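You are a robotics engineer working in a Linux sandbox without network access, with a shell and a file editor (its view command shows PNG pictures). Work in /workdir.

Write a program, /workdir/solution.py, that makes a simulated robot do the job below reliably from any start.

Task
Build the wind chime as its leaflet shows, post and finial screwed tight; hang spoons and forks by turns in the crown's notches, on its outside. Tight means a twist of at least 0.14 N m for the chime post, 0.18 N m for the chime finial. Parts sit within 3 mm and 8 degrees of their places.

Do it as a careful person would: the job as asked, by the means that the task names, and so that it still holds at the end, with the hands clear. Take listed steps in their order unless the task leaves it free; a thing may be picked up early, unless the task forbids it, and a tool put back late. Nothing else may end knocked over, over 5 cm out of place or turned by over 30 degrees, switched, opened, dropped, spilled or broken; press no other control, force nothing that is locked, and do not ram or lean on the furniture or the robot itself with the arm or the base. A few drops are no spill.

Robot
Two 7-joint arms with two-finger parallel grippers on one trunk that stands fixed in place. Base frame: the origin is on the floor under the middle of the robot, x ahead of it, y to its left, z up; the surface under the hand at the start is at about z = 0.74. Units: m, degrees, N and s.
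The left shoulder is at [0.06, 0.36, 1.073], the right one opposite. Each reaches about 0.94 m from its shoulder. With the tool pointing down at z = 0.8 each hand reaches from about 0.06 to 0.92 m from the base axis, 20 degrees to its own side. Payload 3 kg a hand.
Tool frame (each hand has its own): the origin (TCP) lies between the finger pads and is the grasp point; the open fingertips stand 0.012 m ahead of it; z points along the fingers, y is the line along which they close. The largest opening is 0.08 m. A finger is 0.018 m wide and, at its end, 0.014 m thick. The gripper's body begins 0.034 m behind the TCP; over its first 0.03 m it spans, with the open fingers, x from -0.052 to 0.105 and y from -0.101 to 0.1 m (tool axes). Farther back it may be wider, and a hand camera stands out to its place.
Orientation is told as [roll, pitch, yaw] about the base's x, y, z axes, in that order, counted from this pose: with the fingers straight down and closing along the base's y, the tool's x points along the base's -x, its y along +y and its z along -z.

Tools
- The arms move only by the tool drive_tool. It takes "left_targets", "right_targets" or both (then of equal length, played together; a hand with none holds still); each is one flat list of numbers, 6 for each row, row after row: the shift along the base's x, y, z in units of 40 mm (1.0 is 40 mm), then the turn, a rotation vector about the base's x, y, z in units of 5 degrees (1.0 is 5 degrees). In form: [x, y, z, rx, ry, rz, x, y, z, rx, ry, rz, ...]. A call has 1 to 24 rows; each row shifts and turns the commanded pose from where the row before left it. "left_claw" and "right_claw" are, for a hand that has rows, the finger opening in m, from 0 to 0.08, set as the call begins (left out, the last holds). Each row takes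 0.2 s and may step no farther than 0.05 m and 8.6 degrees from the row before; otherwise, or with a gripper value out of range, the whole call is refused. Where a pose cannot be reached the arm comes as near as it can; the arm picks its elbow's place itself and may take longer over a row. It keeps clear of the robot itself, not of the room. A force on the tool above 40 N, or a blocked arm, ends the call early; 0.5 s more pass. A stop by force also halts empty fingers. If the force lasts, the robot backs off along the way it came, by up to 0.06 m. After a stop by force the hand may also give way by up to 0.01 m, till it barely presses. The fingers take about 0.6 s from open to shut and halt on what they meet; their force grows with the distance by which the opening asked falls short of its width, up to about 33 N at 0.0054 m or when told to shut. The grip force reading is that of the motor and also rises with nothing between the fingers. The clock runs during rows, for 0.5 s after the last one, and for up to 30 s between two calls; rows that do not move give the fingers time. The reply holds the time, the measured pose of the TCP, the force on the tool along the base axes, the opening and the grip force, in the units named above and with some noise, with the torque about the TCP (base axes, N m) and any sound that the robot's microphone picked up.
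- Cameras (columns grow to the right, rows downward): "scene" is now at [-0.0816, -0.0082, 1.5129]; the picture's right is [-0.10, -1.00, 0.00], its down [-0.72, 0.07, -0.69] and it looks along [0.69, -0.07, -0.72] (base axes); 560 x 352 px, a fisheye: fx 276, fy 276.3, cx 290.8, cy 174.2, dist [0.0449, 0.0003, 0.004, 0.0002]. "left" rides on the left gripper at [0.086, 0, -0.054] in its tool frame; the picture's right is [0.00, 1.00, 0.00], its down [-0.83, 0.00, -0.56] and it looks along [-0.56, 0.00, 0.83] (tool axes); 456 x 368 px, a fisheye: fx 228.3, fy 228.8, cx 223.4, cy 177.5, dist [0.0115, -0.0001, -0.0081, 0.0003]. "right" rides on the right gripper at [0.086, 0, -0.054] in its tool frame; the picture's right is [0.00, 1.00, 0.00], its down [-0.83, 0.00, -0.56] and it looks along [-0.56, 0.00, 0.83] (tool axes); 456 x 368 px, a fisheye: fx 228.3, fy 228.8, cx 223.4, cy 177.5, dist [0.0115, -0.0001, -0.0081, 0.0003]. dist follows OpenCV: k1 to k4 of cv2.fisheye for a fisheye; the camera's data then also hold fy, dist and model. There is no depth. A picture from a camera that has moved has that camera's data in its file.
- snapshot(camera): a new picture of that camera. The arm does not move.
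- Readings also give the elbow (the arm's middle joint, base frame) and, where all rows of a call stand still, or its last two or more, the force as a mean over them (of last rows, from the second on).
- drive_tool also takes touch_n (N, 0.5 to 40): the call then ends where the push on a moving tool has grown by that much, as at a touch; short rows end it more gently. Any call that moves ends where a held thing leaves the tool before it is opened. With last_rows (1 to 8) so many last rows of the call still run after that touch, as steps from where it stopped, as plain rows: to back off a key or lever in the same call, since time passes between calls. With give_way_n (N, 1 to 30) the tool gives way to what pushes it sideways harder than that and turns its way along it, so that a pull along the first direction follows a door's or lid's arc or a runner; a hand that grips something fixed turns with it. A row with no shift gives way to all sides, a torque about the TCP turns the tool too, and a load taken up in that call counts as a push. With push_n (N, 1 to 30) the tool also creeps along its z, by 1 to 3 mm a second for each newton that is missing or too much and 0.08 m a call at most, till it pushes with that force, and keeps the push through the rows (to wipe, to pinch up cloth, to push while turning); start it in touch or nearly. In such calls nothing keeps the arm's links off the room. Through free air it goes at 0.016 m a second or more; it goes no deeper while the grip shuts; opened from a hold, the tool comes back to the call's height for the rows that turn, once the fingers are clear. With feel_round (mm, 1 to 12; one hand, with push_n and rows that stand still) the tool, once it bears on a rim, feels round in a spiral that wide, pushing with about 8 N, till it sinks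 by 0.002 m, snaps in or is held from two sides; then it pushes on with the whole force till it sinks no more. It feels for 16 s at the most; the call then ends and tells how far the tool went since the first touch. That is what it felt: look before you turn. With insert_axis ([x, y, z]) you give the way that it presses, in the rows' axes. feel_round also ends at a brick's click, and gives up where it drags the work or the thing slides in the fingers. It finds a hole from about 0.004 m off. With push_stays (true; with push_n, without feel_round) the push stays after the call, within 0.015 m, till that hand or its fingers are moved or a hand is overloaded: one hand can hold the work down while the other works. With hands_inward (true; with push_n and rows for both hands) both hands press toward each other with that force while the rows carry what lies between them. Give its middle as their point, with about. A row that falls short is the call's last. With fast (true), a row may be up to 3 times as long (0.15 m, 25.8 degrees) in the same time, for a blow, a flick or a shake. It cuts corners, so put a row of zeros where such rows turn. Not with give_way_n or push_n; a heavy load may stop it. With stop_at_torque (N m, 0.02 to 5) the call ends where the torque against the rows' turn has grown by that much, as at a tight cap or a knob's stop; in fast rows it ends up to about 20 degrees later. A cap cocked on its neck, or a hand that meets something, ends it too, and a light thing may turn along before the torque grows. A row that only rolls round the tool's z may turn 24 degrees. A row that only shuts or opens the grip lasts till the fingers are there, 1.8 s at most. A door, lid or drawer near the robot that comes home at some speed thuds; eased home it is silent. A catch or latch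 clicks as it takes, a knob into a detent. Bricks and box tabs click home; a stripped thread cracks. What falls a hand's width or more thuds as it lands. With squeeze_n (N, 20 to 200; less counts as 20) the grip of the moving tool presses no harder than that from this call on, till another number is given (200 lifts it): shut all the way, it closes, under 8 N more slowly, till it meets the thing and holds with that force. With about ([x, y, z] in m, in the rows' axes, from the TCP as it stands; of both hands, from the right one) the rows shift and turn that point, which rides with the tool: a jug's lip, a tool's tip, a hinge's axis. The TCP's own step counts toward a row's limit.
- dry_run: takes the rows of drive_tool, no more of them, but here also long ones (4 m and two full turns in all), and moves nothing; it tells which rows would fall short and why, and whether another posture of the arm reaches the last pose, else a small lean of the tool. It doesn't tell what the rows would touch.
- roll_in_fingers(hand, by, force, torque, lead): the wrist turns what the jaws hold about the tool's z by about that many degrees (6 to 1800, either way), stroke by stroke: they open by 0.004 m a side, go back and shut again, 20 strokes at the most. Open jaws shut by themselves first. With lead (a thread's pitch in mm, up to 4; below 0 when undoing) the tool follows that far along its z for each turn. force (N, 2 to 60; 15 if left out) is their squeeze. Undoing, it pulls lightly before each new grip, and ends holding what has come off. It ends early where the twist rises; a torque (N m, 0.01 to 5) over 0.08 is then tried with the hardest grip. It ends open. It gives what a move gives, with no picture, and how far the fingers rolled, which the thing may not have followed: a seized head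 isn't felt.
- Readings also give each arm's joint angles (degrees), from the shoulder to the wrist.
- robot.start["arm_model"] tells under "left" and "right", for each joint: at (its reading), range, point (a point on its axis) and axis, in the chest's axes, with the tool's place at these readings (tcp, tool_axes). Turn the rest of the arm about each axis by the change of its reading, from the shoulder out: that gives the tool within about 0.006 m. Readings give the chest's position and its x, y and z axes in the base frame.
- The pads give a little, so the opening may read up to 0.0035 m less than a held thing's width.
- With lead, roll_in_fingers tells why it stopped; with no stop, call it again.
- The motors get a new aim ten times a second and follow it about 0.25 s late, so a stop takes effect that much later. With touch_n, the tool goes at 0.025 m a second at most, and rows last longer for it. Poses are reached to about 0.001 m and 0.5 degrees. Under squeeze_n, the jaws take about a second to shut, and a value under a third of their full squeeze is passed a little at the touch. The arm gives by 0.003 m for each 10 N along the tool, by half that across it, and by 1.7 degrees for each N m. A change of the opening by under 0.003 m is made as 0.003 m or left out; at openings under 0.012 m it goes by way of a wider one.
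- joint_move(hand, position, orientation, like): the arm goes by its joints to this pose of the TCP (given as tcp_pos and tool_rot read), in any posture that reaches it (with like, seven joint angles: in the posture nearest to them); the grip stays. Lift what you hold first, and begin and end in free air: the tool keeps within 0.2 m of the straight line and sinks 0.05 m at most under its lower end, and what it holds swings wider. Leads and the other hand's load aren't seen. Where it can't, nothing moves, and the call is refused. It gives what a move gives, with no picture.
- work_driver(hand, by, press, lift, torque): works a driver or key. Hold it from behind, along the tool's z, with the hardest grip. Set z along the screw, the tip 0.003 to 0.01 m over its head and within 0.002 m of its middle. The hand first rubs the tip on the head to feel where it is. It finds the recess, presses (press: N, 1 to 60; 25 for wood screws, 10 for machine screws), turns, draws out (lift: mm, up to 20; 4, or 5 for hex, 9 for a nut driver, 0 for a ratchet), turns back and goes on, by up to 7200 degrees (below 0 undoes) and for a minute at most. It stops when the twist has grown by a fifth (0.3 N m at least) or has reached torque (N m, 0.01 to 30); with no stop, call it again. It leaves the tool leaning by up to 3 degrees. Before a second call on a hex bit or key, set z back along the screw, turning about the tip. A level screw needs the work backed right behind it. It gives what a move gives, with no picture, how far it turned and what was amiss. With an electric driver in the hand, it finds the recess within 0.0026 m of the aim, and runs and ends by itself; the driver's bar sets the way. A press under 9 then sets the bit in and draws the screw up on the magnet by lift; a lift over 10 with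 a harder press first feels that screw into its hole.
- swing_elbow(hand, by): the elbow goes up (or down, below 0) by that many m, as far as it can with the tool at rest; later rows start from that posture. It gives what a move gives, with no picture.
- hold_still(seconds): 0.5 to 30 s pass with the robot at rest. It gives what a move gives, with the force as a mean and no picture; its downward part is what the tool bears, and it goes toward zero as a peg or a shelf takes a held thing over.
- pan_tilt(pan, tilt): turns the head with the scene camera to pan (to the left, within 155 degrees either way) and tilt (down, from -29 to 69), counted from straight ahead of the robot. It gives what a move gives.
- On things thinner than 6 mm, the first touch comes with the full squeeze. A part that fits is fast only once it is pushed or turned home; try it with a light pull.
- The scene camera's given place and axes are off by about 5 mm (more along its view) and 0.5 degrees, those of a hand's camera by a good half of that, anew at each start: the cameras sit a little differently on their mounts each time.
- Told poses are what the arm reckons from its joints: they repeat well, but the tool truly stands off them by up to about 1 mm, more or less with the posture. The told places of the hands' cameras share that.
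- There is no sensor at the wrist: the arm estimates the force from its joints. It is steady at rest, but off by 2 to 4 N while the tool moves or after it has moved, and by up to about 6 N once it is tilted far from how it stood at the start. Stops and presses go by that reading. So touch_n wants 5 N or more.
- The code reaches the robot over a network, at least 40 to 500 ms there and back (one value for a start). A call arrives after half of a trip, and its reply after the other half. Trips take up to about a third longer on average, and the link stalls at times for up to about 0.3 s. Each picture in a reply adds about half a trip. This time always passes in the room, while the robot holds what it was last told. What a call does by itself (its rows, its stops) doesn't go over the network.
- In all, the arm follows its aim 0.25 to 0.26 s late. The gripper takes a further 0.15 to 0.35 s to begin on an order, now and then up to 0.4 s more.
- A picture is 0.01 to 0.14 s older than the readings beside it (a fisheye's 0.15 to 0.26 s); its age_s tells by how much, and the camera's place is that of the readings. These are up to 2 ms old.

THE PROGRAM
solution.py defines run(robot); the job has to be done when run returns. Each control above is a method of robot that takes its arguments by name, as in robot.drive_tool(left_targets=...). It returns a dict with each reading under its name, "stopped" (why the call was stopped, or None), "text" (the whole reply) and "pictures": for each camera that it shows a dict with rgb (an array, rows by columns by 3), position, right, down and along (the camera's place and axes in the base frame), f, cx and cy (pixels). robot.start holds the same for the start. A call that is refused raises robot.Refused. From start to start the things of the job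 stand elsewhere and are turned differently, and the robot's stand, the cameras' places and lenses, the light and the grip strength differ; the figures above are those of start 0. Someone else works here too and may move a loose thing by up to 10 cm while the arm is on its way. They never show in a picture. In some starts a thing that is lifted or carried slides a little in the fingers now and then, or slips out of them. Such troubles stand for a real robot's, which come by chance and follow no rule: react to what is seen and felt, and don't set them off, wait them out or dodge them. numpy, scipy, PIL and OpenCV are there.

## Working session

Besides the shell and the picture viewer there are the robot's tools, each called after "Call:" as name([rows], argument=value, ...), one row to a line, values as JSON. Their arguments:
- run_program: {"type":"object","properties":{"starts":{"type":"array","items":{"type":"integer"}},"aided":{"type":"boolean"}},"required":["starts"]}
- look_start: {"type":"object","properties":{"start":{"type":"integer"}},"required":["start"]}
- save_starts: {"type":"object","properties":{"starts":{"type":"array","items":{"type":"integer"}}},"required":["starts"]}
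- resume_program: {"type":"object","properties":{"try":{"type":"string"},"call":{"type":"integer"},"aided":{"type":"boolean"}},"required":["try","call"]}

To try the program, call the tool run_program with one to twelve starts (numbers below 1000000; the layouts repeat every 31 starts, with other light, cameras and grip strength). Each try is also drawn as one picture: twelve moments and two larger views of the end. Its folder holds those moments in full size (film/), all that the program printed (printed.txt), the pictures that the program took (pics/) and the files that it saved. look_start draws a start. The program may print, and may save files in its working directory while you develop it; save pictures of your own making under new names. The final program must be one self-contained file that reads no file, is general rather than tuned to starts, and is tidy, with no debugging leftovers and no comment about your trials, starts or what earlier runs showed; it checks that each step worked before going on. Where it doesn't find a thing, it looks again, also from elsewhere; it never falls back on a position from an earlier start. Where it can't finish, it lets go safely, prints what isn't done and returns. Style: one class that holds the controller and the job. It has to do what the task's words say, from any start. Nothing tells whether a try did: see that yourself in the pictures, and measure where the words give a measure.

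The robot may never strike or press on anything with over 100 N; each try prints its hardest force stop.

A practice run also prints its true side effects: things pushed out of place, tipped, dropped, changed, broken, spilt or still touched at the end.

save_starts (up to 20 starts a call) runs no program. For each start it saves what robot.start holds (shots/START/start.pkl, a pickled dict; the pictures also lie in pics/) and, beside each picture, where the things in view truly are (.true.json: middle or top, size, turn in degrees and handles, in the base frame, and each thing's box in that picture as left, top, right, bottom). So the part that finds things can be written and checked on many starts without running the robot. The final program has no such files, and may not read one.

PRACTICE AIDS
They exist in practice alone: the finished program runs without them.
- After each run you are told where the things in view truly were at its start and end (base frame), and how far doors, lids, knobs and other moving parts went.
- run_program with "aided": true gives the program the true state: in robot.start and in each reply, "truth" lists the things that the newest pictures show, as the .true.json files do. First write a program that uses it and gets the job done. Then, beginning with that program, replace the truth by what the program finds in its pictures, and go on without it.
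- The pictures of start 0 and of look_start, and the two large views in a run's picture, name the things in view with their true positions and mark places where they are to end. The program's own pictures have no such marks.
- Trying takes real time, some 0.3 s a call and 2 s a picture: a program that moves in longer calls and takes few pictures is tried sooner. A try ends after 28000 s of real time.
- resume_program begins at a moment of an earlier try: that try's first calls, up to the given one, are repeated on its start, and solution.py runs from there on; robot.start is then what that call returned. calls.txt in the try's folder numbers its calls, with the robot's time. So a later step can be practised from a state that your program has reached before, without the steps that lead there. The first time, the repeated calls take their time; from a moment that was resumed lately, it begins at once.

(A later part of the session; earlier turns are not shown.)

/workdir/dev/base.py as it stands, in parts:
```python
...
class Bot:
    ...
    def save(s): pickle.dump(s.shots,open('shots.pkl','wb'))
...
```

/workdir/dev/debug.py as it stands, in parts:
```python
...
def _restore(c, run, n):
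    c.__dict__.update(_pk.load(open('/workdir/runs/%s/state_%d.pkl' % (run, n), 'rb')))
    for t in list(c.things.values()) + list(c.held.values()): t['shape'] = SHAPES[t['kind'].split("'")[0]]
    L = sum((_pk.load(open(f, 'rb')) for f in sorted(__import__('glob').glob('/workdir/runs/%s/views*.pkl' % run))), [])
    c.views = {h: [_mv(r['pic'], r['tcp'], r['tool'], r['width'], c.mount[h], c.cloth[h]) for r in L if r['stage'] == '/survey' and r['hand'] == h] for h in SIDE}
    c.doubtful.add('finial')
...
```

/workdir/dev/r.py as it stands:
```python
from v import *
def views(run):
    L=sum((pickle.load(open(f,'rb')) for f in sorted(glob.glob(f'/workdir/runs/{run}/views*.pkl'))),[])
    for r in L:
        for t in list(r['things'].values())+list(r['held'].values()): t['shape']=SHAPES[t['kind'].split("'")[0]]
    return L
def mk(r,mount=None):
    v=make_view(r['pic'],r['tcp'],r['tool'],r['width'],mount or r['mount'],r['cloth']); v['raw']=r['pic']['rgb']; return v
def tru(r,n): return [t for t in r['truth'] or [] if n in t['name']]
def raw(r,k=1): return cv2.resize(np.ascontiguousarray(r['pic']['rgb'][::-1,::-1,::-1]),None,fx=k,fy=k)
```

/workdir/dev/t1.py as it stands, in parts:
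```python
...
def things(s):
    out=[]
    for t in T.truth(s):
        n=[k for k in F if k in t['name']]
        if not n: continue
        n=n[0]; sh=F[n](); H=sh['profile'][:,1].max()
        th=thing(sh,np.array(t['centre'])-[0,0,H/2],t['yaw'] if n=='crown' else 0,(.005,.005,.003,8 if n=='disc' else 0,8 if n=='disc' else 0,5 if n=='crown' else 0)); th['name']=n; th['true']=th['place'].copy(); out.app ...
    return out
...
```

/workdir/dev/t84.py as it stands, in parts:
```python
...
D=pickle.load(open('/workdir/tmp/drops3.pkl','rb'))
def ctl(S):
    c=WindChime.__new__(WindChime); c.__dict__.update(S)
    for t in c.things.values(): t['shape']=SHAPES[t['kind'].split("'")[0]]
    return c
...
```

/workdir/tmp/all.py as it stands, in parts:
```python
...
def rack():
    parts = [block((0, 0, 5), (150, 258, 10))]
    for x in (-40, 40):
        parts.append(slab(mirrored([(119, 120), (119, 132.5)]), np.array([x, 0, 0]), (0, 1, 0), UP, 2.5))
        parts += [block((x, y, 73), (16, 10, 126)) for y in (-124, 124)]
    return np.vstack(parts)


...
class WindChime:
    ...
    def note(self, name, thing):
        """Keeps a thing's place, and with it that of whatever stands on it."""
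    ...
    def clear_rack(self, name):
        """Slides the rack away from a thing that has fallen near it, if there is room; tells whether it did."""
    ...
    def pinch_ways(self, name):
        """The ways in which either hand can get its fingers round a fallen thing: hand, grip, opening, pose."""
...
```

View /workdir/runs/050_start104/film.png

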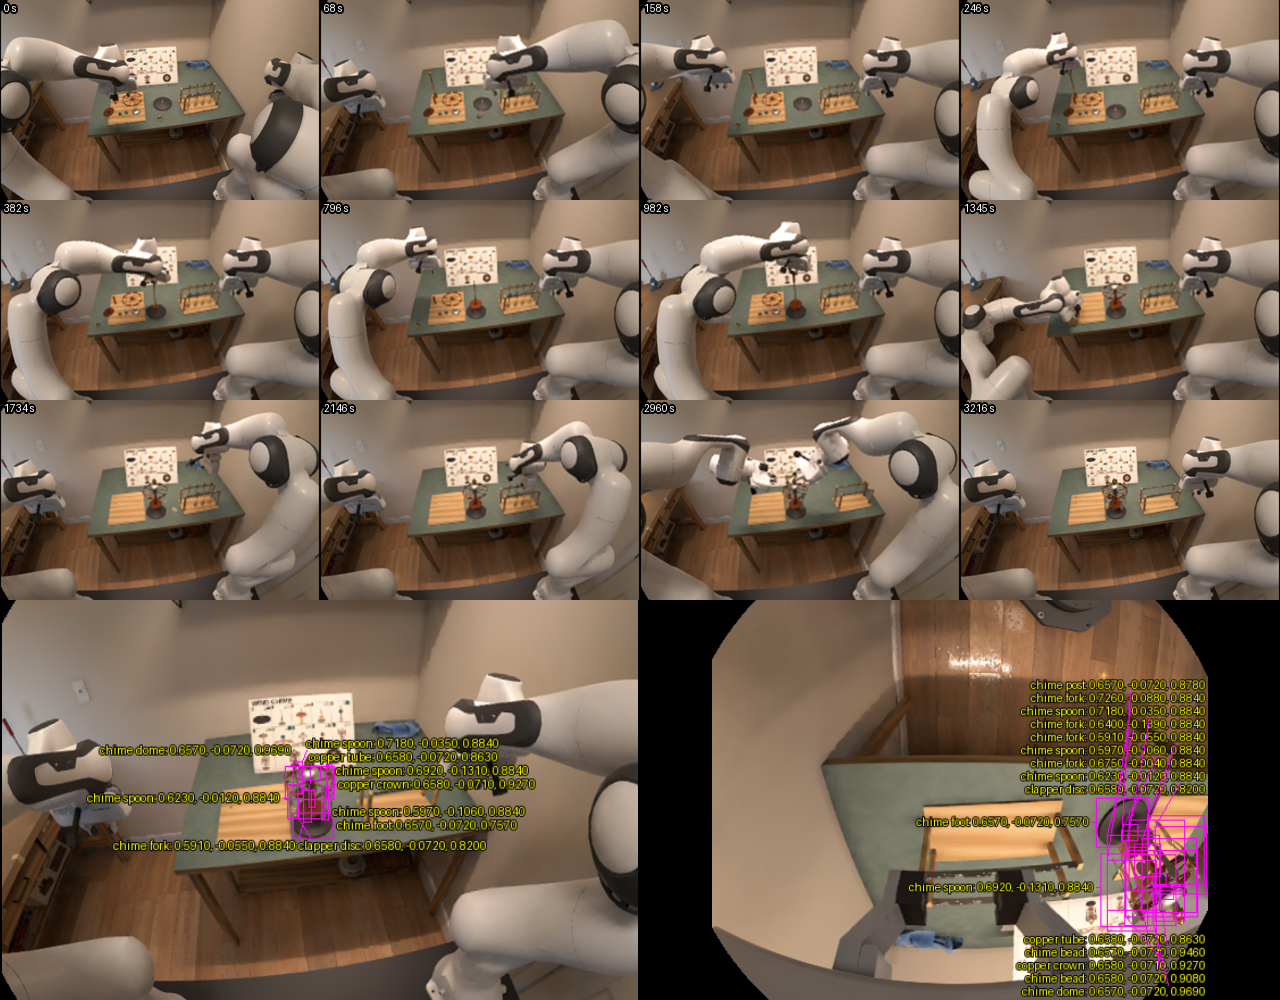

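```bash
cd /workdir
ls runs/050_start103 | head; cat dev/t129.py; cat dev/t84.py; head -c 1500 dev/t100.py
```

```text
calls.txt
film
film.png
pics
printed.txt
solution.py
from t100 import *
I=(1,9,11,19,20,22,24,25)
for i in I[int(sys.argv[1])::2]:
    run,n,name,S=D[i]; c=ctl(S); c.things[name]['kind']=name.split()[0]; o=[]; rack=c.things['rack']
    for d in ((0,-.045),(0,-.09),(0,-.5)):
        c.note('rack',dict(rack,place=rack['place']+rack['axes']@(*d,0)))
        w=next((w for w in c.pinch_ways(name)),None)
        o.append(w and (w[0][0],float(w[1][0][2]),np.round(w[4]).tolist()))
    print(i,round(c.wall,2),'end',round(surface(rack)[:,1].min(),2),*o,flush=True)
from r import *
import time
D=pickle.load(open('/workdir/tmp/drops3.pkl','rb'))
def ctl(S):
    c=WindChime.__new__(WindChime); c.__dict__.update(S)
    for t in c.things.values(): t['shape']=SHAPES[t['kind'].split("'")[0]]
    return c
if __name__=='__main__':
 for i,(run,n,name,S) in enumerate(D):
    if i%2!=int(sys.argv[1]): continue
    c=ctl(S); p=c.things[name]; yaw,lean=attitude_along(p); o='%2d %s t%4d '%(i,name,lean)
    for s,w in ((12,14),(26,13),(50,7),(75,5),(114,27 if 'spoon' in name else 21)):
        base=point_of(p,-s*MM)+p['axes'][:,0]*np.interp(-s,[-84,-58],[.008,0]); r='-'
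        for off in (0,15,30,45,60):
            wid=(w+18*np.sin(np.radians(off)))/np.cos(np.radians(off))*MM+.012
            opts=[(yaw+180*k+d,l) for k in range(-1,4) for d in {off,-off} for l in range(-40,25,8)]
            pl=at_height(base,max(base[2],c.floor(base)+.0055))
            g=c.best_grip('right',[pl],hand_boxes(min(wid,.08)),opts,[name])
            if g: r='%d/l%d'%(off,g[0][1]); break
        o+=' s%d:%-8s'%(s,r)
    print(o,flush=True)
from t84 import *
import re
for run,name in (('043_start75','fork 4'),('043_start79','fork 1')):
    for f in sorted(glob.glob('/workdir/runs/%s/state_*.pkl'%run),key=lambda f:-int(re.findall(r'state_(\d+)',f)[0])):
        S=pickle.load(open(f,'rb'))
        if S['things'].get(name,{}).get('merit',0)>.5: D.append((run,int(re.findall(r'state_(\d+)',f)[0]),name,S)); break
if __name__=='__main__':
  ims=[]
  for i in (1,9,19,22,24,25):
    run,n,name,S=D[i]; c=ctl(S); c.things[name]['kind']=name.split()[0]; im=np.full((330,400,3),255,np.uint8); f=middle_of(c.things[name])
    for k,t in c.things.items():
        for p in surface(t): cv2.circle(im,(int(200-(p[1]-f[1])*800),int(165-(p[0]-f[0])*800)),1,(0,0,255) if k==name else (int(min(255,max(0,p[2]-.74)*1500)),120,0),-1)
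    p=c.things[name]['place']; cv2.circle(im,(int(200-(p[1]-f[1])*800),int(165-(p[0]-f[0])*800)),5,(0,0,0),1)
    w=next(c.pinch_ways(name),None); print(i,run,n,f.round(3),c.things[name]['place'].round(3),bool(c.piece_grip(name,c.things[name])),w and (w[0],w[1][0][2],w[4]))
    cv2.putText(im,'%d %s'%(i,name),(3,320),0,.5,(0,0,0),1); ims.append(im)
  save(ims,3)
```

```bash
cd /workdir; cat src/e_robot.py | head -c 29900
```

```text
# ---------------------------------------------------------------- the controller

SIDE = {"left": 1, "right": -1}
SURVEY = {"left": [(0.50, 0.33, 1.02, 0, 0), (0.50, 0.10, 1.0, 0, 0), (0.62, 0.2, 1.04, 0, -25)],
          "right": [(0.48, -0.4, 1.0, 0, 0), (0.64, -0.36, 1.04, 0, -25), (0.48, -0.2, 1.0, 0, 0)]}
# Where the hands pass a spoon or fork to each other, and the heading from the right hand to the left.
MEETING, ACROSS = np.array([0.55, -0.08, 1.1]), 100
EMPTY = 0.0008  # the opening under which shut fingers hold nothing
WORK_AREA = (0.48, -0.6), (0.97, 0.55)
HOMES = {"board": ((0.55, -0.1), (0.95, 0.5)), "rack": ((0.55, -0.6), (0.95, -0.1))}
# What each hand has to find, what it first takes its bearings from, and its turned views as (yaw, y).
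LOOKOUT = {"left": (["board", "crown", "foot", "tube", "disc", "bead 1", "bead 2", "post", "dome", "finial"],
                    ["board", "crown", "foot", "tube"], [(-60, 0.34), (60, 0.05)]),
           "right": (["rack"], ["foot", "rack"], [(60, -0.37), (-60, -0.12)])}


class WindChime:
    def __init__(self, robot):
        self.robot = robot
        self.reading = robot.start
        self.shoulder, self.mount, self.cloth, self.views = {}, {}, {}, {}
        for hand in SIDE:
            picture, (tcp, tool) = robot.start["pictures"][hand], self.pose(hand)
            axes = np.array([picture[key] for key in ("right", "down", "along")]) @ tool
            self.mount[hand] = [(picture["position"] - tcp) @ tool, Rotation.from_matrix(axes).as_matrix()]
            self.shoulder[hand] = np.add(robot.start["chest position"], robot.start["arm_model"][hand]["point"][1])
        self.things = {}  # by name, in the base frame
        self.held = {}  # by hand, in the tool frame
        self.built = []  # the names of what sits on the foot
        self.racked = set(SLOTS)  # the names of what hangs in the rack
        self.lost = []  # the hands and names of what has slipped and is yet to be found
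        self.rack_home = None  # where the rack belongs, while it is slid aside
        self.vacated = []  # places and radii where the first pictures show things that may be moved
        self.misses = collections.Counter()  # by name, how often a fallen thing was reached for in vain
        self.notches = {}  # for each spoon and fork, the yaw at which the right hand hooks it on
        self.doubtful = {"finial"}  # the names of parts that may rest in any way
        self.studied = []  # the hands whose cameras are closely calibrated
        self.wall = min(self.pose("right")[0][1] - 0.11, -0.53)  # how far to the right the room is known to be free

    # ------------------------------------------------------------ moving

    def pose(self, hand):
        tool = Rotation.from_euler("xyz", self.reading[hand + "_tool_rot"], degrees=True).as_matrix()
        return np.array(self.reading[hand + "_tcp_pos"]), tool @ FINGERS_DOWN

    def outward(self, hand, place):
        return bearing(place - self.shoulder[hand])

    def attitude(self, hand):
        """The hand's yaw, counted on as far as its wrist is wound, and its lean."""
        tcp, tool = self.pose(hand)
        forearm, bend, wrist = self.reading[hand + "_joint angles"][4:]
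        wound = self.outward(hand, tcp) + SIDE[hand] * (wrist + forearm * np.cos(np.radians(bend)))
        yaw = wound + wrap(bearing(tool[:, 1]) - 90 - wound)
        return np.array([yaw, np.degrees(np.arctan2(tool[:, 2] @ heading(yaw), -tool[2, 2]))])

    def width(self, hand):
        return self.reading[hand + "_width"]

    def drive(self, hand, rows, width=None, **options):
        """Plays rows of shifts (m) and turns (degrees); tells whether they ran to their end without a touch."""
        goal = self.pose(hand)[0] + np.sum(rows, axis=0)[:3]
        rows = np.array(rows) / [0.04, 0.04, 0.04, 5, 5, 5]
        if width is not None and hand not in self.held:
            options[hand + "_claw"] = width
        for first in range(0, len(rows), 24):
            options[hand + "_targets"] = rows[first:first + 24].ravel().tolist()
            self.reading = self.robot.drive_tool(**options)
            self.check_grip(hand)
            if "leant on" in self.reading["text"]:
                raise RuntimeError(f"the {hand} arm touches something")
            if "asked" in (self.reading["stopped"] or ""):
                return False
            if self.reading["stopped"]:
                raise RuntimeError(f"the {hand} hand met something")
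        if np.linalg.norm(self.pose(hand)[0] - goal) > 0.012:
            raise RuntimeError(f"the {hand} arm fell short")
        return True

    def shift(self, hand, by, pace=0.01, **options):
        count = int(np.linalg.norm(by) / pace) + 1
        return self.drive(hand, [[*np.divide(by, count), 0, 0, 0]] * count + [[0] * 6], **options)

    def move(self, hand, place, attitude=None, point=np.zeros(3), pace=0.04, spin=7.0, **options):
        """Takes a point of the tool straight to a place while the hand turns to a yaw and lean."""
        (tcp, tool), first = self.pose(hand), self.attitude(hand)
        last = first if attitude is None else np.array(attitude, float)
        slant, start = rotation_vector(tool @ stance(*first).T), tcp + tool @ point
        degrees = np.linalg.norm(last - first) + np.linalg.norm(slant)
        if hand in self.held:
            pace, spin = min(pace, 0.012), min(spin, 4)
        count = int(max(np.linalg.norm(place - start) / pace, degrees / spin)) + 1
        rows = []
        for share in np.linspace(0, 1, count + 1)[1:]:
            next_tool = turn(slant, 1 - share) @ stance(*(first + share * (last - first)))
            next_tcp = start + share * (place - start) - next_tool @ point
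            rows.append([*(next_tcp - tcp), *rotation_vector(next_tool @ tool.T)])
            tcp, tool = next_tcp, next_tool
        return self.drive(hand, rows + [[0] * 6], **options)

    def settle(self, hand, place, attitude=None, point=np.zeros(3), **options):
        """Like move, and then takes out what the arm fell short."""
        if not self.move(hand, place, attitude, point, **options):
            return False
        for _ in range(3):
            tcp, tool = self.pose(hand)
            miss = place - tcp - tool @ point
            if np.hypot(np.linalg.norm(miss[:2]), miss[2] / 2) < 0.4 * MM:
                break
            self.shift(hand, 0.7 * miss)
        return np.linalg.norm(miss) < 3 * MM

    def fingers(self, hand, width):
        self.drive(hand, [[0] * 6] * 5, width)

    def twist(self, hand):
        """Waits a moment; gives the torque on the tool about the vertical."""
        self.reading = self.robot.hold_still(seconds=1.0)
        return self.reading[hand + "_ft_torque"][2]

    # ------------------------------------------------------------ keeping clear

    def reaches(self, hand, place, tool, stretch=0.0):
        return np.linalg.norm(forearm(self.shoulder[hand], place, tool)[0] - self.shoulder[hand]) < 0.703 + stretch

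    def bends_back(self, hand, place, tool):
        """Tells whether the wrist is straight or bent back; turning there would wind the forearm to its stop."""
        along = forearm(self.shoulder[hand], place, tool)[1]
        side = heading(self.outward(hand, place) + 90)
        return abs(tool[:, 2] @ side) < 0.26 and np.cross(along, tool[:, 2]) @ side < 0.2

    def floor(self, points, margin=0.001):
        """The height of the table, the board or the rack's base under points."""
        return TABLE + sum(height * (inside(self.things[name], points) > -margin)
                           for name, height in (("board", 0.008), ("rack", 0.01)) if name in self.things)

    def obstacles(self, ignore=()):
        clouds = [surface(thing) - 0.003 * UP * (name == "board")
                  for name, thing in self.things.items() if name not in ignore]
        return np.vstack(clouds + [np.zeros((1, 3))])

    def boxes(self, hand, width):
        boxes = hand_boxes(width)
        if hand in self.held:
            points = surface(self.held[hand])
            slices = [points[points[:, 0] // 0.025 == k] for k in np.unique(points[:, 0] // 0.025)]
            boxes = np.vstack([boxes, [np.stack([part.min(0), part.max(0)], 1) for part in slices]])
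        return boxes

    def off_wall(self, hand, boxes, tcp, tool):
        balls = forearm_balls(self.shoulder[hand], tcp, tool)
        return min(corners(boxes, tcp, tool)[:, 1].min(), balls[:, 1].min() - 0.05) - self.wall

    def room(self, hand, boxes, tcp, tool, points):
        """How far the hand and the forearm stay from the wall and the points."""
        ends, balls = corners(boxes, tcp, tool), forearm_balls(self.shoulder[hand], tcp, tool)
        if (ends[:, 2] < self.floor(ends, 0.004) + 0.0005).any():
            return 0.0
        return min(gap(boxes, tcp, tool, points), self.off_wall(hand, boxes, tcp, tool) + 0.011,
                   spatial.distance.cdist(balls, points[points[:, 2] > 0.8]).min(initial=1) - 0.062)

    def headroom(self, hand, boxes, tcp, tool, points):
        """The least room on the way straight up."""
        return min(self.room(hand, boxes, tcp + rise * UP, tool, points) for rise in np.arange(0, 0.25, 0.02))

    def best_grip(self, hand, places, boxes, options, ignore=(), aslant=False):
        """Of the (yaw, lean) options, the one with most room at the places and above them, or else behind the tool.

        Gives it with a small shift of the grasp point that keeps the fingers off the floor and off edges.
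        """
        points, best = self.obstacles(ignore), (-1, None)
        for (yaw, lean), back in itertools.product(options, (0, 0.003, -0.003)):
            tool, wound = stance(yaw, lean), yaw - self.outward(hand, places[0])
            ends = corners(boxes, places[0] - back * heading(yaw), tool)
            rise = max((self.floor(ends, 0.004) + 0.0015 - ends[:, 2]).max(), 0)
            offset = rise * UP - back * heading(yaw)
            straight = self.bends_back(hand, places[0], tool)
            cost = 1e-5 * abs(wound) + 1e-4 * abs(lean) + abs(back) + rise + 0.004 * straight
            if rise > places[0][2] - ends[::len(boxes), 2].min() - 0.0025 or not -115 < -SIDE[hand] * wound < 205 or 0.014 - cost < best[0]:
                continue
            out = -tool[:, 2] if aslant else UP
            if all(self.reaches(hand, place + h * out, tool, 0.008 * aslant) and not self.bends_back(hand, place + h * out, tool) * aslant
                   for place in places for h in (0, 0.08)):
                room = min(self.room(hand, boxes, place + offset + h * out, tool, points)
                           for place in places for h in (0, 0.02, 0.05, 0.09, 0.14))
                if room > 0.003 and min(room, 0.014) - cost > best[0]:
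                    best = min(room, 0.014) - cost, ((yaw, lean), offset)
        return best[1]

    def all_round(self, hand, place, leans):
        return [(self.outward(hand, place) + SIDE[hand] * a, lean) for a in range(-190, 101, 10) for lean in leans]

    def ceiling(self, hand, way):
        """How high the hand gets over a waypoint (place and attitude); 0 if it is out of reach."""
        return next((z for z in np.arange(1.35, 0.75, -0.01)
                     if self.reaches(hand, at_height(way, z), stance(*way[3:]))), 0)

    def at_ease(self, hand, way):
        """Tells whether the arm can pass a waypoint with its elbow and wrist bent."""
        pose = way[:3], stance(*way[3:])
        return self.reaches(hand, *pose, 0.012) and not self.bends_back(hand, *pose)

    def route(self, hand, place, attitude, width):
        """Waypoints that lead from above the hand to above a pose, over or round all things."""
        tcp = self.pose(hand)[0]
        first, last = np.r_[tcp, self.attitude(hand)], np.r_[place, attitude]
        boxes, points = self.boxes(hand, max(self.width(hand), width or 0)), self.obstacles()
        detours = [[first + share * (last - first) + np.r_[far * heading(bearing(place - tcp) + aside), 0, 0]]
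                   for far in (0.08, 0.18) for aside in range(0, 360, 45) for share in (0.5, 0.9, 0.1)]
        detours.sort(key=lambda via: apart(via[0], first) + apart(via[0], last))
        for margin, via in itertools.product((0.015, 0.004), [[]] + detours):
            ways = np.array([first, *via, last])
            lowest, highest = ways[:, 2].copy(), np.array([self.ceiling(hand, way) for way in ways])
            if not highest[1:-1].all():
                continue
            for level in np.arange(lowest.max(), max(highest.max(), lowest.max()) + 0.01, 0.015):
                ways[:, 2] = np.maximum(np.minimum(level, highest), lowest)
                path = np.vstack([np.linspace(a, b, int(np.abs((b - a) / (0.02, 0.02, 0.02, 8, 8)).max()) + 2)
                                  for a, b in zip(ways, ways[1:])])
                under_way = itertools.dropwhile(lambda way: apart(way, tcp) < 0.08 and not self.at_ease(hand, way), path)
                if (all(self.room(hand, boxes, way[:3], stance(*way[3:]), points) > margin for way in path)
                        and all(self.at_ease(hand, way) for way in under_way)):
                    return list(ways)
        raise RuntimeError(f"the {hand} hand finds no free way")

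    def travel(self, hand, place, attitude, width=None):
        """Goes to a pose over and round all things."""
        for way in self.route(hand, place, attitude, width) + [np.r_[place, attitude]]:
            if np.any(np.abs(way - np.r_[self.pose(hand)[0], self.attitude(hand)]) > [0.002, 0.002, 0.002, 1, 1]):
                self.move(hand, way[:3], way[3:], width=width)

    def hover(self, hand, place, attitude, width=None):
        """Goes as near to a pose as it is free and within reach."""
        boxes, points, tool = self.boxes(hand, width or self.width(hand)), self.obstacles(), stance(*attitude)
        place = np.array(place, float)
        for _ in range(100):
            if self.off_wall(hand, boxes, place, tool) < 0.005:
                place[1] += 0.005
            elif not self.reaches(hand, place, tool):
                place -= 0.01 * heading(self.outward(hand, place))
            elif self.room(hand, boxes, place, tool, points) < 0.015:
                place += 0.01 * UP
            else:
                break
        self.travel(hand, place, attitude, width)

    def askew(self, hand):
        """How far the upper arm or the forearm is twisted; that grows as the hand goes round."""
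        angles = np.abs(self.reading[hand + "_joint angles"])
        return max(angles[2], angles[4] - 30)

    def raise_elbow(self, hand):
        """Brings the elbow back over the arm if it has swung aside, so that the forearm is where it is reckoned."""
        if self.askew(hand) > 25:
            self.reading = self.robot.swing_elbow(hand=hand, by=0.1)

    def park(self, hand):
        """Takes an empty hand out of the way; it goes the last bit by its joints, to get the elbow over the arm."""
        side = SIDE[hand]
        places = [[0.42, max(0.45 * side, self.wall + 0.13), 1.05]]
        if hand in self.held or np.linalg.norm(self.pose(hand)[0] - places[0]) < 0.02:
            return
        try:
            self.travel(hand, np.array([0.5, 0.34 * side, 1.07]), (0, 0))
        except RuntimeError:
            if self.pose(hand)[0][2] < 1.06:
                raise
        if self.askew(hand) > 50:
            places.insert(0, [0.5, 0.3 * side, 1.15])
            self.move(hand, np.array(places[0]))
        for place in places:
            wound = -side * self.outward(hand, place)
            self.reading = self.robot.joint_move(hand=hand, position=place, orientation=[0, 0, 0],
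                                                 like=[wound, -30, 0, 150, 0, 60, wound])

    # ------------------------------------------------------------ seeing

    def look(self, hand):
        picture = self.robot.snapshot(camera=hand)["pictures"][hand]
        return make_view(picture, *self.pose(hand), self.width(hand), self.mount[hand], self.cloth.get(hand))

    def overview(self, hand):
        self.park(hand)
        views = []
        for x, y, z, yaw, lean in SURVEY[hand]:
            self.hover(hand, (x, y, z), (yaw, lean))
            views.append(self.look(hand))
        self.cloth.setdefault(hand, np.median([view["cloth"] for view in views], axis=0))
        return views

    def look_round(self, hand, place):
        """Three views of what lies under a place, from round about it."""
        views = []
        for wound in (-130, -40, 50):
            yaw = self.outward(hand, place) + SIDE[hand] * wound
            self.hover(hand, place + 0.02 * heading(yaw), (yaw, 0), 0.08)
            views.append(self.look(hand))
        return views

    def note(self, name, thing):
        """Keeps a thing's place, and with it that of whatever stands on it."""
        if name == "foot":
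            for other in self.built:
                self.things[other]["place"] = self.things[other]["place"] + thing["place"] - self.things[name]["place"]
        if name == "rack":
            for other in self.racked:
                self.things[other] = in_rack(thing, other)
        self.things[name] = thing

    def guesses(self, views, kind, low, high, fallen):
        """How and where between two corners a thing may rest, and how well the colours speak for that."""
        shape = SHAPES[kind]
        if shape["colour"] == "wood":
            for place, yaw, score in oblong_candidates(views, shape, low, high, 5):
                yield new_thing(kind, place, yaw), score
            return
        for place, score in round_candidates(views, shape, low, high, 5):
            for guess in upright_guesses(kind, at_height(place, self.floor(place))):
                yield guess, score
        if fallen and "half" in shape:
            for place, yaw, score in oblong_candidates(views, shape, np.maximum(low, (0, -0.3)), high, 3):
                for toward in (yaw, yaw + 180):
                    yield tipped(new_thing(kind, place), toward, 92 if kind == "post" else 90, self.floor(place)), score

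    def identify(self, views, name, low, high, fallen=False, least=0.55):
        """Looks for a thing between two corners, where no other is known; tells whether it is there."""
        kind, best = name.split()[0], (least, None)
        others = [thing for other, thing in self.things.items()
                  if other != name and "rings" in thing["shape"] and "rings" in SHAPES[kind]
                  and (not fallen or other == "foot" or thing["shape"]["colour"] == SHAPES[kind]["colour"])]
        for guess, score in self.guesses(views, kind, low, high, fallen):
            if any(apart(surface(guess).mean(0), thing["place"]) < radius_of(thing) + 0.008 for thing in others):
                continue
            if kind == "finial":
                thing = finial_pose(views, guess, guess["place"][2], True)
            else:
                thing = relocate(views, guess, 5, 1.5, *looseness(guess), count=7 if "wires" in guess["shape"] else 19)
            if kind in ("post", "tube"):
                axis = np.linspace(point_of(thing, 0.01), point_of(thing, 2 * thing["shape"]["half"][0] - 0.01), 20)
                total, seen = colour_plan(views, thing["shape"]["colour"], axis[None])
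                score = total.sum() / (seen.sum() + 5) - 0.3 * (not stands(thing))
            merit = thing["support"] + 0.5 * score
            print("   cand", name, guess["place"].round(3), round(float(score), 2), round(thing["support"], 2), thing["axes"][:, 2].round(2))  # DEV
            if merit > best[0]:
                best = merit, thing
        if best[1]:
            self.note(name, best[1])
        return best[1] is not None

    def search(self, hand, name):
        """Finds a thing anew: first round where it was, then all over the table."""
        if name in self.racked:
            name = "rack"
        if name in SLOTS:
            return self.find_fallen(name)
        if name.split()[0] in TILTS:
            self.doubtful.add(name)
        if name in self.things:
            middle, views = self.things[name]["place"], []
            yaw = self.outward(hand, middle)
            for aside in (-0.06, 0.06):
                self.hover(hand, at_height(middle, 1.0) - 0.06 * heading(yaw) + aside * heading(yaw + 90), (yaw, 0))
                views.append(self.look(hand))
            least = {"finial": 0.4, "post": 0.6, "rack": 0.6, "board": 0.6}.get(name, 0.8)
            if self.identify(views, name, middle[:2] - 0.14, middle[:2] + 0.14, True, least):
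                return
        for eye in sorted(SIDE, key=lambda other: other != hand):
            if eye != hand:
                self.park(hand)
            found = self.identify(self.overview(eye), name, *WORK_AREA, True)
            if eye != hand:
                self.park(eye)
            if found:
                return
        raise RuntimeError(f"the {name} is not to be found")

    def fallen_pieces(self, views, name, middle, reach):
        """How a spoon or fork may have come to rest within some reach of a place, the likeliest first."""
        kind = name.split()[0]
        grid = ground_grid(middle[:2] - reach - 0.07, middle[:2] + reach + 0.07, 0.003)
        grid[..., 2] = self.floor(grid) + 0.005
        found = streak_candidates(views, grid, 4)
        for place, yaw, _ in oblong_candidates(views, SHAPES[kind], middle[:2] - reach, middle[:2] + reach, 3):
            if all(apart(place, other) > 0.01 or abs(wrap(yaw - along, 180)) > 5 for other, along in found):
                found.append((place, yaw))
        guesses = list(leaning_guesses(kind, self.things["rack"]))
        for place, yaw in found:
            guesses += lying_guesses(kind, at_height(place, self.floor(place)), yaw)
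        guesses = [guess for guess in guesses if apart(middle_of(guess), middle) < 1.5 * reach
                   and min(apart(middle_of(guess), shoulder) for shoulder in self.shoulder.values()) < 0.87]
        return fallen_poses(views, guesses, self.obstacles([name]))

    def find_fallen(self, name):
        """Finds a spoon or fork that hangs nowhere: first round where it was, then all over the table."""
        middle = at_height(middle_of(self.things[name]), TABLE)
        best = self.things[name] = dict(toppled(name.split()[0], middle, 0, 90, 0), merit=0.7)
        for reach in (0.2, 0.5):
            views = self.look_round("right", at_height(middle, 0.97)) if reach < 0.5 else self.overview("right")
            for guess in self.fallen_pieces(views, name, middle, reach):
                print("  guess", middle_of(guess), round(guess["merit"], 2), attitude_along(guess))  # DEV
                if best["merit"] < min(guess["merit"] + 0.2, 0.95):
                    self.things[name] = guess
                    close = self.look_round("right", middle_of(guess) + 0.09 * UP)
                    pieces = self.fallen_pieces(close, name, middle_of(guess), 0.04)
                    best = self.things[name] = max([best, *pieces], key=lambda piece: piece["merit"])
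                    print("  fallen", [(middle_of(piece), round(piece["merit"], 2), attitude_along(piece)) for piece in pieces[:1]])  # DEV
            if best["merit"] > 0.7:
                return
        raise RuntimeError(f"the {name} is not to be found")

    def study(self, name):
        """Sees from three sides, close by, how a part rests, if that is in doubt."""
        for _ in range(3):
            if name not in self.doubtful:
                return
            thing = self.things[name]
            middle = point_of(thing, KNURL) if name == "finial" else middle_of(thing)
            views = self.look_round("left", middle + (0.045 if thing["kind"] in ("finial", "bead") else 0.07) * UP)
            floors = np.unique(self.floor(middle + np.array([0.006 * heading(a) for a in range(0, 360, 45)])))
            thing = max((resting_pose(views, thing, floor) for floor in floors), key=lambda other: other["support"])
            print("  study", name, thing["place"], round(bearing(thing["axes"][:, 2])), round(np.degrees(np.arccos(thing["axes"][2, 2]))), round(thing["support"], 2))  # DEV
            if thing["support"] > (0.5 if name == "finial" else 0.4):
                self.things[name] = thing
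                self.doubtful.remove(name)
            else:
                self.search("left", name)

    def follow(self, views, thing):
        """Fits a loose thing anew as the hand comes nearer; its support tells whether it is still there."""
        if "views" in thing:
            there = overlap([colour_window(views[-1], "brass", point_of(thing, KNURL))], thing) ** 2
            return dict(finial_pose(thing["views"] + views, thing, thing["floor"], False), support=there)
        if len(views) == 1:
            return relocate(views, thing, 3, 0.7, *looseness(thing))
        return relocate(views, thing, 2, 0.7, *looseness(thing), count=7, lifts=(0, -2.5, 2.5))

    def grounded(self, thing):
        """A thing as it was seen, but no lower than the table or the board lets it be."""
        points = surface(thing)
        return dict(thing, place=thing["place"] + max(np.min(self.floor(points)) - points[:, 2].min(), 0) * UP)

    def calibrate(self, hand, views, names):
        """Finds how the hand's camera truly sits, from things seen with the hand turned variously."""
        names, mount = [name for name in names if name in self.things], list(self.mount[hand])
        things = [dict(self.things[name]) for name in names]
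        for name, thing in zip(names, things):
            thing["place"] = at_height(thing["place"], TABLE if name == "rack" else self.floor(thing["place"]))
            thing["slack"] = slack_of(6, 0.3, 0, looseness(thing)[1])
        fit(views, things, (6, 5, 4, 3, 3, 2, 2, 1.5), mount)
        print("mount", hand, (mount[0] * 1000).round(2), [round(t["support"], 2) for t in things], things[0]["place"])  # DEV
        if max((thing["support"] for thing in things), default=0) < 0.5:
            return False
        self.mount[hand] = mount
        for name, thing in zip(names, things):
            self.note(name, thing)
        return True

    def find_wall(self, views):
        """Takes the wall to stand where the cloth ends on the right."""
        grid = ground_grid((0.58, -0.9), (0.95, -0.3), 0.005) + TABLE * UP
        cloth, seen = colour_plan(views, "cloth", grid)
        self.wall = min(grid[0, np.cumsum(0.5 - cloth.sum(0) / (seen.sum(0) + 1)).argmax() + 1, 1], -0.53)
        print("wall", self.wall)  # DEV

    def survey(self):
        """Finds all things of the job."""
        for hand in SIDE:
            self.move(hand, at_height(self.pose(hand)[0], 1.08), width=0.08)
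        self.park("right")
        for hand, (names, marks, extra) in LOOKOUT.items():
            views = self.views[hand] = self.overview(hand)
            for name in marks:
                if name not in self.things:
                    self.identify(views, name, *HOMES.get(name, WORK_AREA))
            for yaw, y in extra:
                self.hover(hand, (0.66, y, 1.04), (yaw, 0))
                views.append(self.look(hand))
            self.calibrate(hand, views, marks[hand == "left":])
            for name in names:
                if name not in self.things or name == "board":
                    if not self.identify(views, name, *HOMES.get(name, WORK_AREA)):
                        self.search(hand, name)
            if hand == "right":
                self.find_wall(views)
            self.park(hand)
        self.vacated = [(self.things["foot"]["place"], 0.078), (self.things["finial"]["place"], 0.04)]
```

```bash
cd /workdir; head -c 600 runs/050_start103/calls.txt; echo; cat runs/050_start103/printed.txt; ls runs/050_start104/pics | wc -l; ls runs/050_start104/pics | tail -3; ls runs/050_start104/film; cat dev/debug.py | head -c 5000
```

```text
1 0.9 s drive_tool
2 1.9 s drive_tool
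3 2.9 s drive_tool
4 3.8 s drive_tool
5 5.0 s joint_move
6 6.9 s drive_tool
7 7.9 s drive_tool
8 9.4 s joint_move
9 10.9 s drive_tool
10 11.9 s drive_tool
11 11.9 s snapshot
12 13.9 s drive_tool
13 14.9 s drive_tool
14 14.9 s snapshot
15 16.1 s drive_tool
16 17.8 s drive_tool
17 17.9 s snapshot
18 28.4 s drive_tool
19 28.5 s snapshot
20 32.9 s drive_tool
21 32.9 s snapshot
22 44.1 s drive_tool
23 46.9 s drive_tool
24 48.1 s joint_move
25 49.3 s drive_tool
26 50.4 s drive_tool
27 50.5 s snapshot
28 51.5 s drive_tool
29 53.4 s drive_tool
30 53.5 s snapshot
3
Trouble: the left arm fell short
Trouble: the left arm fell short
518
994_right.png
998_right.json
998_right.png
00_0s.png
01_68s.png
02_158s.png
03_246s.png
04_382s.png
05_796s.png
06_982s.png
07_1345s.png
08_1734s.png
09_2146s.png
10_2960s.png
11_3216s.png


# ======== development wrapper
import pickle as _pk, time as _tm, traceback as _tb
np.set_printoptions(precision=4, suppress=True, linewidth=200)
_LOG = dict(views=[], n=0, depth=0, stage='')
def _fmt(a):
    if isinstance(a, np.ndarray): return str(a.round(4).tolist())
    if isinstance(a, (tuple, list)): return '(' + ','.join(_fmt(x) for x in a[:6]) + ')'
    if isinstance(a, (float, np.floating)): return '%.4g' % a
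    if callable(a) or isinstance(a, dict): return '.'
    return str(a)
class _Robot:
    def __init__(s, r): s._r = r; s.start = r.start; s.Refused = r.Refused
    def __getattr__(s, n):
        def f(**k):
            r = getattr(s._r, n)(**k); _LOG['n'] += 1
            h = k.get('hand') or ('left' if 'left_targets' in k else 'right' if 'right_targets' in k else None)
            if 'truth' in r and n == 'snapshot': _LOG['truth'] = r['truth']
            if n != 'snapshot':
                extra = [l for l in r['text'].split('\n') if not l.startswith(('t:', 'left_', 'right_', 'chest', 'head', 'left joints', 'right joints'))]
                if h: print('      .%d %s %s t%.0f' % (_LOG['n'], n[:5], h[0], r['t']), r[h + '_tcp_pos'], r[h + '_tool_rot'], 'F', r[h + '_wrist_force'], 'Tz', r[h + '_ft_torque'][2], 'w', r[h + '_width'], r[h + '_grip_force'], 'q', *[round(x) for x in r[h + '_joint angles']])
                for l in extra: print('    >>', _LOG['n'], l[:260])
            return r
        return f
def _wrap(name):
    old = getattr(WindChime, name)
    def f(self, *a, **k):
        print(' ' * _LOG['depth'] + '#%d' % _LOG['n'], name, *[_fmt(x) for x in a if not (isinstance(x, list) and x and isinstance(x[0], dict))])
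        _LOG['depth'] += 1; was = _LOG['stage']; _LOG['stage'] = was + '/' + name + ''.join(' ' + x for x in a if isinstance(x, str))
        if _LOG['depth'] == 1: _pk.dump({k: ({n: {a: b for a, b in t.items() if a != 'views'} for n, t in v.items()} if k in ('things', 'held') else v) for k, v in self.__dict__.items() if k not in ('robot', 'reading', 'views')}, open('state_%d.pkl' % _LOG['n'], 'wb'))
        try: return old(self, *a, **k)
        finally: _LOG['depth'] -= 1; _LOG['stage'] = was
    setattr(WindChime, name, f)
_QUIET = 'run piece_grip held_lengthwise facing guesses face_hook bends_back off_wall twist find_wall chime_in_place askew grounded aside_grip free_ground follow part_grip ceiling first_notch route pose outward attitude width drive shift move settle fingers rest reaches floor obstacles boxes room best_grip note let_go hung_at build_in spot_margins all_round travel hover look in_hand note_held holds upright identify overview attempt steps'.split()
for _n in [n for n in vars(WindChime) if not n.startswith('_') and n not in _QUIET]: _wrap(_n)
_look = WindChime.look
def _look2(self, hand):
    v = _look(self, hand)
    strip = lambda t: {k: x for k, x in t.items() if k in ('kind', 'place', 'axes', 'name')}
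    _LOG['views'].append(dict(n=_LOG['n'], stage=_LOG['stage'], hand=hand, pic=_LOG['pic'], tcp=v['tcp'], tool=v['tool'], width=v['width'], mount=list(self.mount[hand]), cloth=v['cloth'],
        things={n: strip(t) for n, t in self.things.items()}, held={h: strip(t) for h, t in self.held.items()}, truth=_LOG.pop('truth', None)))
    print('      view', len(_LOG['views']) - 1)
    return v
WindChime.look = _look2
_mv = make_view
def make_view(picture, *a):
    _LOG['pic'] = picture
    return _mv(picture, *a)
def run(robot):
    import contextlib, io
    r = _Robot(robot)
    if 'left' not in r.start.get('pictures', {}) or 'right' not in r.start['pictures'] or 'arm_model' not in r.start:
        r.start = dict(r.start, pictures={h: robot.snapshot(camera=h)['pictures'][h] for h in SIDE}, arm_model=_pk.load(open('/workdir/shots/0/start.pkl', 'rb'))['arm_model'])
    c = WindChime(r); t0 = _tm.process_time(); o = io.StringIO(); end = ''
    with contextlib.redirect_stdout(o):
        try: _script(c)
        except Exception: end = _tb.format_exc(); print(end)
    open('log.txt', 'w').write(o.getvalue())
    print(*[l for l in o.getvalue().split('\n') if l.startswith(('Not done', 'Trouble')) and 'slipped' not in l], end[-160:], 'END cpu %.0f' % (_tm.process_time() - t0), sep='\n')
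    for k in range(0, len(_LOG['views']), 50): _pk.dump(_LOG['views'][k:k + 50], open('views%02d.pkl' % (k // 50), 'wb'))
def _restore(c, run, n):
    c.__dict__.update(_pk.load(open('/workdir/runs/%s/state_%d.pkl' % (run, n), 'rb')))
    for t in list(c.things.values()) + list(c.held.values()): t['shape'] = SHAPES[t['kind'].split("'")[0]]
    L = sum((_pk.load(open(f, 'rb')) for f in sorted(__import__('glob').glob('/workdir/runs/%s/views*.pkl' % run))), [])
    c.views = {h: [_mv(r['pic'], r['tcp'], r['tool'], r['width'], c.mount[h], c.cloth[h]) for r in L if r['stage'] == '/survey' and r['hand'] == h] for h in SIDE}
    c.doubtful.add('finial')
def _script(c): c.run()
```

```bash
cd /workdir; python - <<E
from PIL import Image
import glob
fs=['09_2146s','10_2960s','11_3216s']
ims=[Image.open('runs/050_start104/film/%s.png'%f) for f in fs]
print(ims[0].size)
w,h=ims[0].size
o=Image.new('RGB',(3*420,330))
for i,im in enumerate(ims): o.paste(im.crop((int(.35*w),int(.25*h),int(.85*w),int(.75*h))).resize((420,330)),(420*i,0))
o.save('tmp/a.png')
E
cat > dev/t130.py <<E
from t100 import *
I=(1,9,11,19,20,22,24,25)
exec(open('/workdir/dev/debug.py').read().split('def _restore')[1].split('def _script')[0].join(['import pickle as _pk\n_mv=make_view\ndef _restore','']))
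for i in I[int(sys.argv[1])::2]:
    run,n,name,S=D[i]; c=WindChime.__new__(WindChime); c.rack_home=None; c.vacated=[]; c.misses=collections.Counter(); _restore(c,run,n); c.things[name]=ctl(S).things[name]; c.things[name]['kind']=name.split()[0]
    got=[]; rack=c.things['rack']
    c.slide_rack=lambda p: (got.append((p-rack['place']).round(3)), c.note('rack',dict(rack,place=p)))
    t=time.time(); ok=c.clear_rack(name); t=time.time()-t
    w=next((w for w in c.pinch_ways(name)),None)
    print(i,run,ok,got,round(t,1),w and (w[0][0],float(w[1][0][2]),np.round(w[4]).tolist()),flush=True)
E
cd dev; (timeout 500 python t130.py 0 2>&1 | tail -5 & timeout 500 python t130.py 1 2>&1 | tail -5; wait)
```

```text
(640, 400)
9 042_start69 True [array([ 0.019, -0.108,  0.   ])] 0.3 ('r', -0.116, [-62.0, -24.0])
19 042_start71 True [array([-0.038, -0.103,  0.   ])] 0.1 ('r', -0.116, [-26.0, -24.0])
22 042_start72 True [array([-0.038, -0.103,  0.   ])] 0.2 ('r', -0.016, [-48.0, -6.0])
25 043_start79 True [array([-0.038, -0.103,  0.   ])] 0.3 ('r', -0.116, [-32.0, -18.0])
1 042_start67 True [array([-0.019, -0.108,  0.   ])] 0.2 None
11 042_start70 True [array([ 0.095, -0.055,  0.   ])] 0.2 ('r', -0.114, [-27.0, -24.0])
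20 042_start72 True [array([ 0.084, -0.071,  0.   ])] 0.2 ('r', -0.114, [-28.0, -24.0])
24 043_start75 True [array([ 0.019, -0.108,  0.   ])] 0.1 None
```

View /workdir/tmp/a.png

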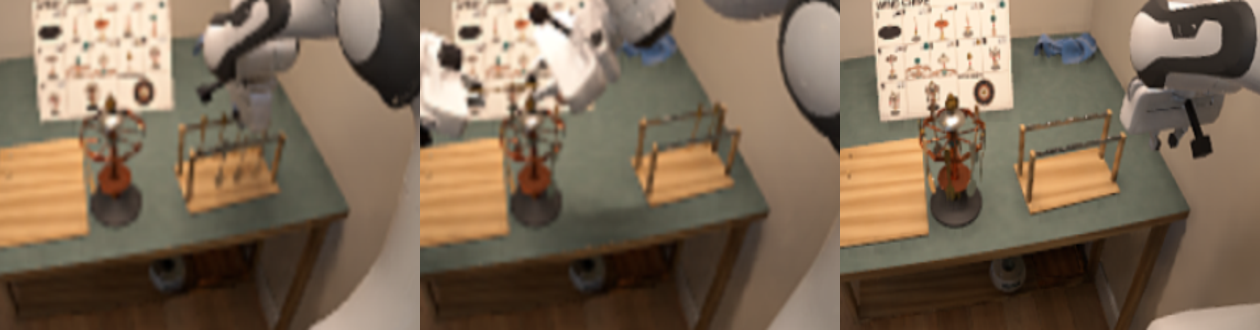

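```bash
cd /workdir; python - <<E
import json,glob,re,numpy as np
L=[l.split() for l in open('runs/050_start103/calls.txt')]
prev=0
o=[]
for l in L:
    if l[3] not in('drive_tool','snapshot'): o.append('%s:%s@%s'%(l[0],l[3][:4],l[1].split('.')[0]))
print(' '.join(o))
E
ls runs/050_start103/film; awk 'length>120' solution.py | wc -l; awk 'length>130' solution.py
```

```text
5:join@5 8:join@9 24:join@48 41:join@71 70:join@125 101:join@172 115:join@198 151:roll@314 156:join@326 168:hold@352 170:hold@355 175:hold@366 177:hold@370 184:hold@383 186:hold@387 193:hold@400 195:hold@404 590:join@1002 600:join@1029 658:join@1123 659:join@1124 664:roll@1200 665:roll@1264 666:roll@1316 675:roll@1342 679:join@1350 755:join@1475 822:join@1592 869:join@1694 870:join@1696 944:join@1820 981:join@1883
00_0s.png
01_67s.png
02_106s.png
03_171s.png
04_240s.png
05_461s.png
06_636s.png
07_917s.png
08_1072s.png
09_1342s.png
10_1567s.png
11_1883s.png
20
            if rise > places[0][2] - ends[::len(boxes), 2].min() - 0.0025 or not -115 < -SIDE[hand] * wound < 205 or 0.014 - cost < best[0]:
            if all(self.reaches(hand, place + h * out, tool, 0.008 * aslant) and not self.bends_back(hand, place + h * out, tool) * aslant
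```

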